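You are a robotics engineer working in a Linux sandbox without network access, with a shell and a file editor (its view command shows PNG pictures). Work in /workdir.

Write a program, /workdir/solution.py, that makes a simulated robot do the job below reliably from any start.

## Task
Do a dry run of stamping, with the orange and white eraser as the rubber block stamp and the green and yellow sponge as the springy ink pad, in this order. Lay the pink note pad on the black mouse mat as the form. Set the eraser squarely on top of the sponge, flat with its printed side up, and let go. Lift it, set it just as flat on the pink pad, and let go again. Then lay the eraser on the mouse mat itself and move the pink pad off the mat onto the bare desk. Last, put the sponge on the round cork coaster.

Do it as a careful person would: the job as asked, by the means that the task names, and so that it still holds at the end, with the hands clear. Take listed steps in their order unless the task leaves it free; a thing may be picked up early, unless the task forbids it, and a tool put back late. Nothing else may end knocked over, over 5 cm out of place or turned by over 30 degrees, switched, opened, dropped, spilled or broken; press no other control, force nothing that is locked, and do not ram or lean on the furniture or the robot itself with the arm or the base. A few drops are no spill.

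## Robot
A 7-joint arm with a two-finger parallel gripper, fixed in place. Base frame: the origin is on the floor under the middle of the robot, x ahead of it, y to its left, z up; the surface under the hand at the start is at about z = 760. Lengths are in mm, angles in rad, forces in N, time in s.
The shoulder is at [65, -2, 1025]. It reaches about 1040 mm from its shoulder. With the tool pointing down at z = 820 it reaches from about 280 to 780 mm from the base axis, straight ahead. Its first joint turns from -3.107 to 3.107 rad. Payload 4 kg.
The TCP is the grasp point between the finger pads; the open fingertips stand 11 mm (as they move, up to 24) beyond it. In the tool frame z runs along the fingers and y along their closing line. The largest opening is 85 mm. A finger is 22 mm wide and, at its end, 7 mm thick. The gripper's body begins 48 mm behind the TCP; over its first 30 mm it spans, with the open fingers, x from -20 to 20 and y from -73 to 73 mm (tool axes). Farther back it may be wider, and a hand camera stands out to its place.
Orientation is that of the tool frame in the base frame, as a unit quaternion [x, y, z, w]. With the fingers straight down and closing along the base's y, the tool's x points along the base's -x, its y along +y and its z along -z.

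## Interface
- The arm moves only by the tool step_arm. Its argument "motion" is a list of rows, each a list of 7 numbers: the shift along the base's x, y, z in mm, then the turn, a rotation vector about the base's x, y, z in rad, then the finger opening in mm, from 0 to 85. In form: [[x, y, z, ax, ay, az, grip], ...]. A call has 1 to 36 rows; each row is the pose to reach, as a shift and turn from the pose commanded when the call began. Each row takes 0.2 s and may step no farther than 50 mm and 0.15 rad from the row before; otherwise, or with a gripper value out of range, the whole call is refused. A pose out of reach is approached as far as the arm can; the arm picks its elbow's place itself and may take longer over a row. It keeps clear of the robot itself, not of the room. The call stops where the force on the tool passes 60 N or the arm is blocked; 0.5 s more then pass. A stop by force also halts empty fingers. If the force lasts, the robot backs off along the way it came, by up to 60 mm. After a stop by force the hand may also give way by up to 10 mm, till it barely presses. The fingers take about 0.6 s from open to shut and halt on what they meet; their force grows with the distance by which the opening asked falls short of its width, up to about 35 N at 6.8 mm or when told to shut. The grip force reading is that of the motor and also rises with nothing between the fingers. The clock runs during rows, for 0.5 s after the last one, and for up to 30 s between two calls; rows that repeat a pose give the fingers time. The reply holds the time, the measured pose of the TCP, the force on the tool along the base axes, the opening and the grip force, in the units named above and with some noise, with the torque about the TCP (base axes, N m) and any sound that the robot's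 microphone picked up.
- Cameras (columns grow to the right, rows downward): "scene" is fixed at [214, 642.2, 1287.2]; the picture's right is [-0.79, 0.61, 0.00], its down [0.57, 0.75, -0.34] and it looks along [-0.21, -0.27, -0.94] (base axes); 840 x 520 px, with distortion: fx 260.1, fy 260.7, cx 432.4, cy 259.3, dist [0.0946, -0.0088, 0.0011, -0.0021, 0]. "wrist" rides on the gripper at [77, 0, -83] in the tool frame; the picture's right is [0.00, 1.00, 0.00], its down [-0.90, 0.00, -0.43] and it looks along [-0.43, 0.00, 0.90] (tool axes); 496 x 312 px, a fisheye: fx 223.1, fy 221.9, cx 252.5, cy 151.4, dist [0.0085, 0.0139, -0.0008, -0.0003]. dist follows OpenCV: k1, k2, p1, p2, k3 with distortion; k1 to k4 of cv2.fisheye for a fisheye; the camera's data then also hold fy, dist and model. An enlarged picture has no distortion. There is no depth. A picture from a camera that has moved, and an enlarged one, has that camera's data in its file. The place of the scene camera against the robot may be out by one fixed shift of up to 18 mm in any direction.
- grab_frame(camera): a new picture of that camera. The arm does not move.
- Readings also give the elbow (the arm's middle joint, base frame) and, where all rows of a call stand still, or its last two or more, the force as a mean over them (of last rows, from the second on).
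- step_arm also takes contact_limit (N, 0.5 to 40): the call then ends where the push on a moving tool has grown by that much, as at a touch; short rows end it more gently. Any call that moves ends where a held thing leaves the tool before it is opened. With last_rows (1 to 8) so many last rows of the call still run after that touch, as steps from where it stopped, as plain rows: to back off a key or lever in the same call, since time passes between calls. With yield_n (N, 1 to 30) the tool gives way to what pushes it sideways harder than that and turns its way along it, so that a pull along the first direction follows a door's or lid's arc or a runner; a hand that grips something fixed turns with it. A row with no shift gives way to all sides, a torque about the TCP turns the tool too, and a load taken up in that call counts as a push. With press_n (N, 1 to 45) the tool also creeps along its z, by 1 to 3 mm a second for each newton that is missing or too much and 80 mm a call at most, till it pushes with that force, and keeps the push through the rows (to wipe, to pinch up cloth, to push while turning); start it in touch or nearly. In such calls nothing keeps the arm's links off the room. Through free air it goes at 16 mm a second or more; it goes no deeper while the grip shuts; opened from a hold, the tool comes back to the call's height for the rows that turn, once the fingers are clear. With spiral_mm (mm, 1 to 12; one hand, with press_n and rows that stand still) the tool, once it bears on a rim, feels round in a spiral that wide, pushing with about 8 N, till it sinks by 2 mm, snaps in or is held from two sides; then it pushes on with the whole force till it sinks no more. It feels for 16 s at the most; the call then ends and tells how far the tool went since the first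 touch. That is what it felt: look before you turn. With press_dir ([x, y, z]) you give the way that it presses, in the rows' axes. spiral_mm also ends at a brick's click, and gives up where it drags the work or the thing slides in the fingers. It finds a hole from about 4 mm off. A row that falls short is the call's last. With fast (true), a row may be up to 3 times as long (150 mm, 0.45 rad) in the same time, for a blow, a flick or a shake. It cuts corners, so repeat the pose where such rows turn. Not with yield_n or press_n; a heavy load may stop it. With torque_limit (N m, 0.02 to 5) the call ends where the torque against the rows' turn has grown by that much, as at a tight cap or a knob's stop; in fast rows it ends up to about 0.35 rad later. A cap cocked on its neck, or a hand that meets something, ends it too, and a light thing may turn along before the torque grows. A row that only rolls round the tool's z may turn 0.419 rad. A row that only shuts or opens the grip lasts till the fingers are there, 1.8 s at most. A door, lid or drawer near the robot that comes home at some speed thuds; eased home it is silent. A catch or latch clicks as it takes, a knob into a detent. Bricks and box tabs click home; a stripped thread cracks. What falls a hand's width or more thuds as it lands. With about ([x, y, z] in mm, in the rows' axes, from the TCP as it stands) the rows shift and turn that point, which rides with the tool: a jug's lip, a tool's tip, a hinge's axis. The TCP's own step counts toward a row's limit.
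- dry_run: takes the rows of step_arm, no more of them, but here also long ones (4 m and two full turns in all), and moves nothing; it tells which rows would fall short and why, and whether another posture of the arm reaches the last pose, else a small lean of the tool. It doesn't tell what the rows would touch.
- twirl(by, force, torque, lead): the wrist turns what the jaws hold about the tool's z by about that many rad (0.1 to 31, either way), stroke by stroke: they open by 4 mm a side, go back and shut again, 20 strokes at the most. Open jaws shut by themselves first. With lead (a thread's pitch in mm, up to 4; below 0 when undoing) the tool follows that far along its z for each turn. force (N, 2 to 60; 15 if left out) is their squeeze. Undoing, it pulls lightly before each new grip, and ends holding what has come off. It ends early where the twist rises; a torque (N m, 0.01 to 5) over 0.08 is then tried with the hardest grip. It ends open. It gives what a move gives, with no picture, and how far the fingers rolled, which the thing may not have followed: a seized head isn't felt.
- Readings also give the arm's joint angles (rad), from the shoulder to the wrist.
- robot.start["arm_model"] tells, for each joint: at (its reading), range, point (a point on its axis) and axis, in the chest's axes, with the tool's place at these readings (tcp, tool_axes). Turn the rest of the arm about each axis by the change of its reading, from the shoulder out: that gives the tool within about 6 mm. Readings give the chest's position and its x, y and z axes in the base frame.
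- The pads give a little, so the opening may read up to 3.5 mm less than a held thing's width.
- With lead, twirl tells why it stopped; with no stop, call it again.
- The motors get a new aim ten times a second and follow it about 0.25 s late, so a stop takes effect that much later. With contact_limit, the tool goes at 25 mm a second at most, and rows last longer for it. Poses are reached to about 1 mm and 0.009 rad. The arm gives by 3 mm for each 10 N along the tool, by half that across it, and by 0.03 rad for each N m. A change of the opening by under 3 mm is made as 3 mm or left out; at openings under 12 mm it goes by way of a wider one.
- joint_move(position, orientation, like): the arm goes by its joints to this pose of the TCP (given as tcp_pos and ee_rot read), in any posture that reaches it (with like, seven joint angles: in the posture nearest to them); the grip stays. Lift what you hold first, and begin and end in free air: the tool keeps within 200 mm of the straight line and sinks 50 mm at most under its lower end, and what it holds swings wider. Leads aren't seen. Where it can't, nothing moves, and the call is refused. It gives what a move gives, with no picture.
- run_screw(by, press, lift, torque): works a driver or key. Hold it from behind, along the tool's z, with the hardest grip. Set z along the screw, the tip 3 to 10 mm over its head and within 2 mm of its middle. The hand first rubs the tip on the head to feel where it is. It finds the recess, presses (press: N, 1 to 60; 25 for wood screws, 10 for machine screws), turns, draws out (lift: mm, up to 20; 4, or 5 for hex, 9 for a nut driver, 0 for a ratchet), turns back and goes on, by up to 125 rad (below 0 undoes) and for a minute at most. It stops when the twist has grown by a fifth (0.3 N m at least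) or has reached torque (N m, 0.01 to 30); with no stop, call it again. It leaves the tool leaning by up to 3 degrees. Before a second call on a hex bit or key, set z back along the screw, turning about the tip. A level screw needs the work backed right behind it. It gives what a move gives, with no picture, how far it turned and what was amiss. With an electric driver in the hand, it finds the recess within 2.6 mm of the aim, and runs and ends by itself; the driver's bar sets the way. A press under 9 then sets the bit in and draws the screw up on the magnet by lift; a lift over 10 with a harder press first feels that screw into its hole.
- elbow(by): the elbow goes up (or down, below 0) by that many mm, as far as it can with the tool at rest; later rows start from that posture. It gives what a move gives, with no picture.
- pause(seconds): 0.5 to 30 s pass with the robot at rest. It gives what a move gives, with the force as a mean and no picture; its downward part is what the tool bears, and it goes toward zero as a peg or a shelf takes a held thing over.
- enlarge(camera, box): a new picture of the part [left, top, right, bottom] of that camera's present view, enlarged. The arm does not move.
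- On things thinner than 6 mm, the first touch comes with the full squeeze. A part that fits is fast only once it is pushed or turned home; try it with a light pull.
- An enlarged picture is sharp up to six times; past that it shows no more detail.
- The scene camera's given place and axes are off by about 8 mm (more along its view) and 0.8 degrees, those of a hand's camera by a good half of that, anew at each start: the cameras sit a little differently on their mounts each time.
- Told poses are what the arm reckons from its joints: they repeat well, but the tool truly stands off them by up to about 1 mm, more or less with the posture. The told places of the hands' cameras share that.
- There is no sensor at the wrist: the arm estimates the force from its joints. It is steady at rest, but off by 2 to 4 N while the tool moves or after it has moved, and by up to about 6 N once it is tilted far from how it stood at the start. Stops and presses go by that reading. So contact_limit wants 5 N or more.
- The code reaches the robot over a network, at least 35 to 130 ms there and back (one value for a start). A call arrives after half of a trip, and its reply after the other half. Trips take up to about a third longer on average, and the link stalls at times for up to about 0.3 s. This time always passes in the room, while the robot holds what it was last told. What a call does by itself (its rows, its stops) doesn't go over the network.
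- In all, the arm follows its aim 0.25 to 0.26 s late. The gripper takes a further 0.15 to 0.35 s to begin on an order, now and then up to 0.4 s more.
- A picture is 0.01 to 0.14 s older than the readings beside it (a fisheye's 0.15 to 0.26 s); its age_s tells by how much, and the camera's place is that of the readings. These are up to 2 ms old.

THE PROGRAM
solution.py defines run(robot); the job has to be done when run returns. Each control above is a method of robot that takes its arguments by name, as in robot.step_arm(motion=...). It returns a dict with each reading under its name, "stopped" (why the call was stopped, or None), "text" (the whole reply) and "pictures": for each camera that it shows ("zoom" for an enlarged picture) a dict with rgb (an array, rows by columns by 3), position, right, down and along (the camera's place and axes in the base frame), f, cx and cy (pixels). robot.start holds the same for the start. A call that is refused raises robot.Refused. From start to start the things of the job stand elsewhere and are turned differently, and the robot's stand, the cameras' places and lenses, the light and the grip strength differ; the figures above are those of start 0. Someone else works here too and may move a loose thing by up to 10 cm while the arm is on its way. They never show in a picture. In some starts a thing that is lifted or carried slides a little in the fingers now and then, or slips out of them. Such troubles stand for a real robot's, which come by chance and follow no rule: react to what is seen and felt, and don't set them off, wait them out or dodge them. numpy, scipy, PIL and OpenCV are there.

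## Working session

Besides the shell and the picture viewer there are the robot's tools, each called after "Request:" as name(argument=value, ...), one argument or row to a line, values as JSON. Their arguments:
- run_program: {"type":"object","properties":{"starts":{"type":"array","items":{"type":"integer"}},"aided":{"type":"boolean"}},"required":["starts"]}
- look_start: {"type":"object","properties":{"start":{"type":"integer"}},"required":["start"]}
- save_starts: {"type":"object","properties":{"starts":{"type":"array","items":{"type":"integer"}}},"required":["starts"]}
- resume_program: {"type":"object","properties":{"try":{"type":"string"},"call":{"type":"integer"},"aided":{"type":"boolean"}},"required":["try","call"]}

Start 0 reads:
clock: 0.0
tcp_pos: [192.0, 483.3, 974.8]
ee_rot: [-0.001, 1.0, 0.0, 0.0]
ft_force: [0.0, 0.0, 0.0]
wrist_torque: [0.0, 0.0, 0.0]
grip_width: 85.2
grip_force: 0.1
joint angles: [1.255, 0.513, -0.073, 1.408, 0.038, 1.22, 1.81]
elbow: [128.9, 194.0, 1392.0]
chest position: [-0.2, 0.0, 1024.9]
chest axes: [[1.0, 0.0004, 0.0], [-0.0004, 1.0, 0.0], [0.0, 0.0, 1.0]]
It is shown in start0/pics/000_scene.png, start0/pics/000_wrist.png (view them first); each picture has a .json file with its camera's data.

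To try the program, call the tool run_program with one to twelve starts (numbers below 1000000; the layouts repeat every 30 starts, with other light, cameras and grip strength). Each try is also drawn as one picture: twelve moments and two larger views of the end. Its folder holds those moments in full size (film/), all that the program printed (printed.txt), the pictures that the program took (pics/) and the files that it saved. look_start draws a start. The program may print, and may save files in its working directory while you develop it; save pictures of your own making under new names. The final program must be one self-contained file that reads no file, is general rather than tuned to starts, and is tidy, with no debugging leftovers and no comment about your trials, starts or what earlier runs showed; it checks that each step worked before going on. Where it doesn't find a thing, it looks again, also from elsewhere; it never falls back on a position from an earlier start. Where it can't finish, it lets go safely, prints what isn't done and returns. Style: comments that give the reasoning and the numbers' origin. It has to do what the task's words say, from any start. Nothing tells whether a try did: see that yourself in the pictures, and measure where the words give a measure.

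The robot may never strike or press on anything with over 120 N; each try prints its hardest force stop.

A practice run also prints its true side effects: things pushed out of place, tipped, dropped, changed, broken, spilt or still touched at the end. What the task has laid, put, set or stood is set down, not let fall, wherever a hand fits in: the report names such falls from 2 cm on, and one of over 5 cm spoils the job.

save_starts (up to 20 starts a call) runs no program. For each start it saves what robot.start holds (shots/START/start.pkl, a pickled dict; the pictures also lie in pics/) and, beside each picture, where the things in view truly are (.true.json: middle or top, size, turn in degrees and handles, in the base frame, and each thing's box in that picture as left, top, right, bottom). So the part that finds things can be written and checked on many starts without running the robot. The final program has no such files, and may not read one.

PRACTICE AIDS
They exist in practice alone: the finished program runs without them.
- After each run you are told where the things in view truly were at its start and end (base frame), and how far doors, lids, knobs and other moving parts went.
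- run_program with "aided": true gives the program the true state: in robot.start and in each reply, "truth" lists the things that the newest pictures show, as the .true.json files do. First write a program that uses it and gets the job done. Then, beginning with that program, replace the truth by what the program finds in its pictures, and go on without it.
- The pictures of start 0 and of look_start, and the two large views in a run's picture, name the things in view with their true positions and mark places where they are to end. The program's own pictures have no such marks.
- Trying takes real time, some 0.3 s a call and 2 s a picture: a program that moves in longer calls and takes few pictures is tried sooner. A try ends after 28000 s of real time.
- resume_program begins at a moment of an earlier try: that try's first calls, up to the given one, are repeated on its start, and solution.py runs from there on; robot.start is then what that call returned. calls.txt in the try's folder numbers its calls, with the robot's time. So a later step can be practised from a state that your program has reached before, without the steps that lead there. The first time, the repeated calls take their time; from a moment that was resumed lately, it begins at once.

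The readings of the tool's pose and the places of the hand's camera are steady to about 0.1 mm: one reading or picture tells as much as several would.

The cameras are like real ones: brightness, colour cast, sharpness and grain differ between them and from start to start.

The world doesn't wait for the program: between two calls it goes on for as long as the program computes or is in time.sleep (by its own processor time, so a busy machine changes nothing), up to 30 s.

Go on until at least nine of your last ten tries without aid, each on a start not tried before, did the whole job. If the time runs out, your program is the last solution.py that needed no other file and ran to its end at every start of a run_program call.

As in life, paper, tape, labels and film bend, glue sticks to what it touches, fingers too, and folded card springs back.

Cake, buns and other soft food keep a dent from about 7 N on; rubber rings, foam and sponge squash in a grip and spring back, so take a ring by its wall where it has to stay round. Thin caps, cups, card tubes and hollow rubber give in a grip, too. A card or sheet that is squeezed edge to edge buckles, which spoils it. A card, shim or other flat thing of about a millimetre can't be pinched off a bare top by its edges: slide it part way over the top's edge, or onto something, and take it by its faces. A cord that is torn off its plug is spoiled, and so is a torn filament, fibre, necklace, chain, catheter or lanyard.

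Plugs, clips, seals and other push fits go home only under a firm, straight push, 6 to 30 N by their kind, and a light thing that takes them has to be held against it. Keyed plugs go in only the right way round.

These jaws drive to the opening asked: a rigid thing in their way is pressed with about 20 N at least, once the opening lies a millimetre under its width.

```bash
cd /workdir; ls -laR . | head -50; cat start0/pics/*.json; nproc; python3 -c "import cv2, numpy, scipy; print(cv2.__version__, numpy.__version__, scipy.__version__)"
```

```text
.:
total 16
drwxr-xr-x  4 agent agent 4096 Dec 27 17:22 .
drwxr-xr-x 22 root  root  4096 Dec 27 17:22 ..
drwxr-xr-x  2 agent agent 4096 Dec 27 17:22 pics
drwxr-xr-x  3 agent agent 4096 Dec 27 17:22 start0

./pics:
total 8
drwxr-xr-x 2 agent agent 4096 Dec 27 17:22 .
drwxr-xr-x 4 agent agent 4096 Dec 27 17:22 ..

./start0:
total 12
drwxr-xr-x 3 agent agent 4096 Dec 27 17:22 .
drwxr-xr-x 4 agent agent 4096 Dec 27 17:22 ..
drwxr-xr-x 2 agent agent 4096 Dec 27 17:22 pics

./start0/pics:
total 848
drwxr-xr-x 2 agent agent   4096 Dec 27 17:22 .
drwxr-xr-x 3 agent agent   4096 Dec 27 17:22 ..
-rw-r--r-- 1 agent agent    274 Jan  1  1970 000_scene.json
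-rw-r--r-- 1 agent agent 571218 Jan  1  1970 000_scene.png
-rw-r--r-- 1 agent agent    269 Jan  1  1970 000_wrist.json
-rw-r--r-- 1 agent agent 274860 Jan  1  1970 000_wrist.png
{"position": [214.0, 642.2, 1287.2], "right": [-0.7946, 0.6071, 0.0], "down": [0.5698, 0.7458, -0.345], "along": [-0.2095, -0.2741, -0.9386], "f": 260.1, "cx": 432.4, "cy": 259.3, "fy": 260.7, "dist": [0.0946, -0.0088, 0.0011, -0.0021, 0], "model": "radial", "age_s": 0.031}{"position": [115.0, 483.4, 1057.1], "right": [-0.001, 1.0, 0.0011], "down": [0.9023, 0.0004, 0.4312], "along": [0.4312, 0.0015, -0.9022], "f": 223.1, "cx": 252.5, "cy": 151.4, "fy": 221.9, "dist": [0.0085, 0.0139, -0.0008, -0.0003], "model": "fisheye", "age_s": 0.177}2
4.12.0 2.3.5 1.16.1
```

View /workdir/start0/pics/000_scene.png

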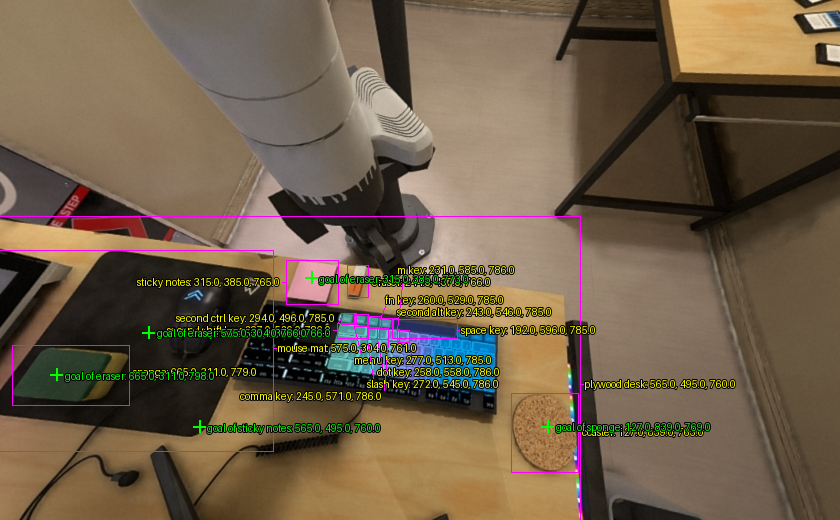

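View /workdir/start0/pics/000_wrist.png

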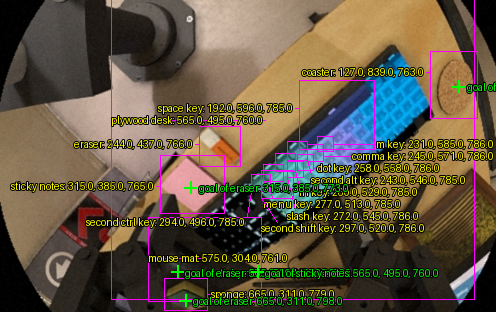

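Request:
save_starts(
  starts=[0,1,2,3,4,5,6,7,8,9,10,11,12,13,14,15,16,17,18,19],
)

```text
shots/0: start.pkl, pics/000_scene.true.json, pics/000_wrist.true.json
shots/1: start.pkl, pics/000_scene.true.json, pics/000_wrist.true.json
shots/2: start.pkl, pics/000_scene.true.json, pics/000_wrist.true.json
shots/3: start.pkl, pics/000_scene.true.json, pics/000_wrist.true.json
shots/4: start.pkl, pics/000_scene.true.json, pics/000_wrist.true.json
shots/5: start.pkl, pics/000_scene.true.json, pics/000_wrist.true.json
shots/6: start.pkl, pics/000_scene.true.json, pics/000_wrist.true.json
shots/7: start.pkl, pics/000_scene.true.json, pics/000_wrist.true.json
shots/8: start.pkl, pics/000_scene.true.json, pics/000_wrist.true.json
shots/9: start.pkl, pics/000_scene.true.json, pics/000_wrist.true.json
shots/10: start.pkl, pics/000_scene.true.json, pics/000_wrist.true.json
shots/11: start.pkl, pics/000_scene.true.json, pics/000_wrist.true.json
shots/12: start.pkl, pics/000_scene.true.json, pics/000_wrist.true.json
shots/13: start.pkl, pics/000_scene.true.json, pics/000_wrist.true.json
shots/14: start.pkl, pics/000_scene.true.json, pics/000_wrist.true.json
shots/15: start.pkl, pics/000_scene.true.json, pics/000_wrist.true.json
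shots/16: start.pkl, pics/000_scene.true.json, pics/000_wrist.true.json
shots/17: start.pkl, pics/000_scene.true.json, pics/000_wrist.true.json
shots/18: start.pkl, pics/000_scene.true.json, pics/000_wrist.true.json
shots/19: start.pkl, pics/000_scene.true.json, pics/000_wrist.true.json
```

```bash
cd /workdir; ls -R shots | head -30; cat shots/0/pics/*true.json
```

```text
shots:
0
1
10
11
12
13
14
15
16
17
18
19
2
3
4
5
6
7
8
9

shots/0:
pics
start.pkl

shots/0/pics:
000_scene.json
000_scene.png
000_scene.true.json
{"time_s": 0.0, "things": [{"name": "sticky notes", "centre": [315.0, 385.0, 765.0], "size": [76.0, 76.0, 10.0], "yaw": -45.0, "tilt": 0, "foot_top_z": [760.0, 770.0], "box": [286, 260, 338, 304]}, {"name": "mouse mat", "centre": [575.0, 304.0, 761.0], "size": [320.0, 274.0, 3.0], "yaw": -46.0, "tilt": 0, "foot_top_z": [760.0, 763.0], "box": [-13, 250, 273, 451]}, {"name": "eraser", "centre": [244.0, 437.0, 766.0], "size": [62.0, 22.0, 12.0], "yaw": -136.0, "tilt": 0, "foot_top_z": [760.0, 772.0], "box": [347, 265, 368, 297]}, {"name": "sponge", "centre": [665.0, 311.0, 779.0], "corners": [[717.0, 301.0, 766.0], [654.0, 364.0, 766.0], [612.0, 322.0, 792.0], [675.0, 259.0, 792.0]], "top_z": 795.0, "box": [12, 345, 129, 405]}, {"name": "plywood desk", "top": [565.0, 495.0, 760.0], "size": [1160.0, 560.0], "yaw": -45.0, "box": [-48, 216, 580, 557]}, {"name": "coaster", "centre": [127.0, 839.0, 763.0], "size": [100.0, 100.0, 6.0], "yaw": 56.0, "tilt": 0, "foot_top_z": [760.0, 766.0], "box": [511, 393, 578, 472]}, {"name": "second alt key", "centre": [243.0, 546.0, 785.0], "handles": [[243.0, 546.0, 790.0]], "moves": "slides", "axis": [0.0, 0.0, -1.0], "now": -0.0, "shut_open": [0.0, 4.0], "box": [379, 318, 393, 329]}, {"name": "fn key", "centre": [260.0, 529.0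, 785.0], "handles": [[260.0, 529.0, 790.0]], "moves": "slides", "axis": [0.0, 0.0, -1.0], "now": -0.0, "shut_open": [0.0, 4.0], "box": [367, 316, 381, 328]}, {"name": "menu key", "centre": [277.0, 513.0, 785.0], "handles": [[277.0, 513.0, 790.0]], "moves": "slides", "axis": [0.0, 0.0, -1.0], "now": -0.0, "shut_open": [0.0, 4.0], "box": [354, 314, 368, 326]}, {"name": "dot key", "centre": [258.0, 558.0, 786.0], "handles": [[258.0, 558.0, 792.0]], "moves": "slides", "axis": [0.0, 0.0, -1.0], "now": -0.0, "shut_open": [0.0, 4.0], "box": [377, 328, 388, 339]}, {"name": "slash key", "centre": [272.0, 545.0, 786.0], "handles": [[272.0, 545.0, 792.0]], "moves": "slides", "axis": [0.0, 0.0, -1.0], "now": -0.0, "shut_open": [0.0, 4.0], "box": [367, 327, 379, 339]}, {"name": "comma key", "centre": [245.0, 571.0, 786.0], "handles": [[245.0, 571.0, 792.0]], "moves": "slides", "axis": [0.0, 0.0, -1.0], "now": -0.0, "shut_open": [0.0, 4.0], "box": [388, 329, 399, 341]}, {"name": "second ctrl key", "centre": [294.0, 496.0, 785.0], "handles": [[294.0, 496.0, 790.0]], "moves": "slides", "axis": [0.0, 0.0, -1.0], "now": -0.0, "shut_open": [0.0, 4.0], "box": [341, 313, 356, 324]}, {"name": "m key", "centre": [231.0, 585.0, 786.0], "handles": [[231.0, 585.0, 792.0]], "moves": "slides", "axis": [0.0, 0.0, -1.0], "now": -0.0, "shut_open": [0.0, 4.0], "box": [397, 330, 409, 342]}, {"name": "second shift key", "centre": [297.0, 520.0, 786.0], "handles": [[297.0, 520.0, 792.0]], "moves": "slides", "axis": [0.0, 0.0, -1.0], "now": -0.0, "shut_open": [0.0, 4.0], "box": [337, 323, 368, 338]}, {"name": "space key", "centre": [192.0, 596.0, 785.0], "handles": [[192.0, 596.0, 790.0]], "moves": "slides", "axis": [0.0, 0.0, -1.0], "now": -0.0, "shut_open": [0.0, 4.0], "box": [392, 319, 457, 338]}]}{"time_s":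 0.0, "things": [{"name": "sticky notes", "centre": [315.0, 385.0, 765.0], "size": [76.0, 76.0, 10.0], "yaw": -45.0, "tilt": 0, "foot_top_z": [760.0, 770.0], "box": [160, 155, 224, 213]}, {"name": "mouse mat", "centre": [575.0, 304.0, 761.0], "size": [320.0, 274.0, 3.0], "yaw": -46.0, "tilt": 0, "foot_top_z": [760.0, 763.0], "box": [148, 217, 261, 301]}, {"name": "eraser", "centre": [244.0, 437.0, 766.0], "size": [62.0, 22.0, 12.0], "yaw": -136.0, "tilt": 0, "foot_top_z": [760.0, 772.0], "box": [199, 126, 240, 166]}, {"name": "sponge", "centre": [665.0, 311.0, 779.0], "corners": [[717.0, 301.0, 766.0], [654.0, 364.0, 766.0], [612.0, 322.0, 792.0], [675.0, 259.0, 792.0]], "top_z": 795.0, "box": [164, 278, 207, 310]}, {"name": "plywood desk", "top": [565.0, 495.0, 760.0], "size": [1160.0, 560.0], "yaw": -45.0, "box": [111, -57, 474, 299]}, {"name": "coaster", "centre": [127.0, 839.0, 763.0], "size": [100.0, 100.0, 6.0], "yaw": 56.0, "tilt": 0, "foot_top_z": [760.0, 766.0], "box": [430, 51, 477, 118]}, {"name": "second alt key", "centre": [243.0, 546.0, 785.0], "handles": [[243.0, 546.0, 790.0]], "moves": "slides", "axis": [0.0, 0.0, -1.0], "now": -0.0, "shut_open": [0.0, 4.0], "box": [287, 141, 307, 160]}, {"name": "fn key", "centre": [260.0, 529.0, 785.0], "handles": [[260.0, 529.0, 790.0]], "moves": "slides", "axis": [0.0, 0.0, -1.0], "now": -0.0, "shut_open": [0.0, 4.0], "box": [275, 153, 295, 171]}, {"name": "menu key", "centre": [277.0, 513.0, 785.0], "handles": [[277.0, 513.0, 790.0]], "moves": "slides", "axis": [0.0, 0.0, -1.0], "now": -0.0, "shut_open": [0.0, 4.0], "box": [263, 164, 283, 181]}, {"name": "dot key", "centre": [258.0, 558.0, 786.0], "handles": [[258.0, 558.0, 792.0]], "moves": "slides", "axis": [0.0, 0.0, -1.0], "now": -0.0, "shut_open": [0.0, 4.0], "box":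 [297, 154, 313, 170]}, {"name": "slash key", "centre": [272.0, 545.0, 786.0], "handles": [[272.0, 545.0, 792.0]], "moves": "slides", "axis": [0.0, 0.0, -1.0], "now": -0.0, "shut_open": [0.0, 4.0], "box": [287, 161, 303, 177]}, {"name": "comma key", "centre": [245.0, 571.0, 786.0], "handles": [[245.0, 571.0, 792.0]], "moves": "slides", "axis": [0.0, 0.0, -1.0], "now": -0.0, "shut_open": [0.0, 4.0], "box": [307, 144, 323, 161]}, {"name": "second ctrl key", "centre": [294.0, 496.0, 785.0], "handles": [[294.0, 496.0, 790.0]], "moves": "slides", "axis": [0.0, 0.0, -1.0], "now": -0.0, "shut_open": [0.0, 4.0], "box": [251, 174, 270, 191]}, {"name": "m key", "centre": [231.0, 585.0, 786.0], "handles": [[231.0, 585.0, 792.0]], "moves": "slides", "axis": [0.0, 0.0, -1.0], "now": -0.0, "shut_open": [0.0, 4.0], "box": [317, 136, 333, 151]}, {"name": "second shift key", "centre": [297.0, 520.0, 786.0], "handles": [[297.0, 520.0, 792.0]], "moves": "slides", "axis": [0.0, 0.0, -1.0], "now": -0.0, "shut_open": [0.0, 4.0], "box": [261, 170, 293, 198]}, {"name": "space key", "centre": [192.0, 596.0, 785.0], "handles": [[192.0, 596.0, 790.0]], "moves": "slides", "axis": [0.0, 0.0, -1.0], "now": -0.0, "shut_open": [0.0, 4.0], "box": [299, 80, 374, 149]}]}
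```

Request:
save_starts(
  starts=[20,21,22,23,24,25,26,27,28,29],
)

```text
shots/20: start.pkl, pics/000_scene.true.json, pics/000_wrist.true.json
shots/21: start.pkl, pics/000_scene.true.json, pics/000_wrist.true.json
shots/22: start.pkl, pics/000_scene.true.json, pics/000_wrist.true.json
shots/23: start.pkl, pics/000_scene.true.json, pics/000_wrist.true.json
shots/24: start.pkl, pics/000_scene.true.json, pics/000_wrist.true.json
shots/25: start.pkl, pics/000_scene.true.json, pics/000_wrist.true.json
shots/26: start.pkl, pics/000_scene.true.json, pics/000_wrist.true.json
shots/27: start.pkl, pics/000_scene.true.json, pics/000_wrist.true.json
shots/28: start.pkl, pics/000_scene.true.json, pics/000_wrist.true.json
shots/29: start.pkl, pics/000_scene.true.json, pics/000_wrist.true.json
```

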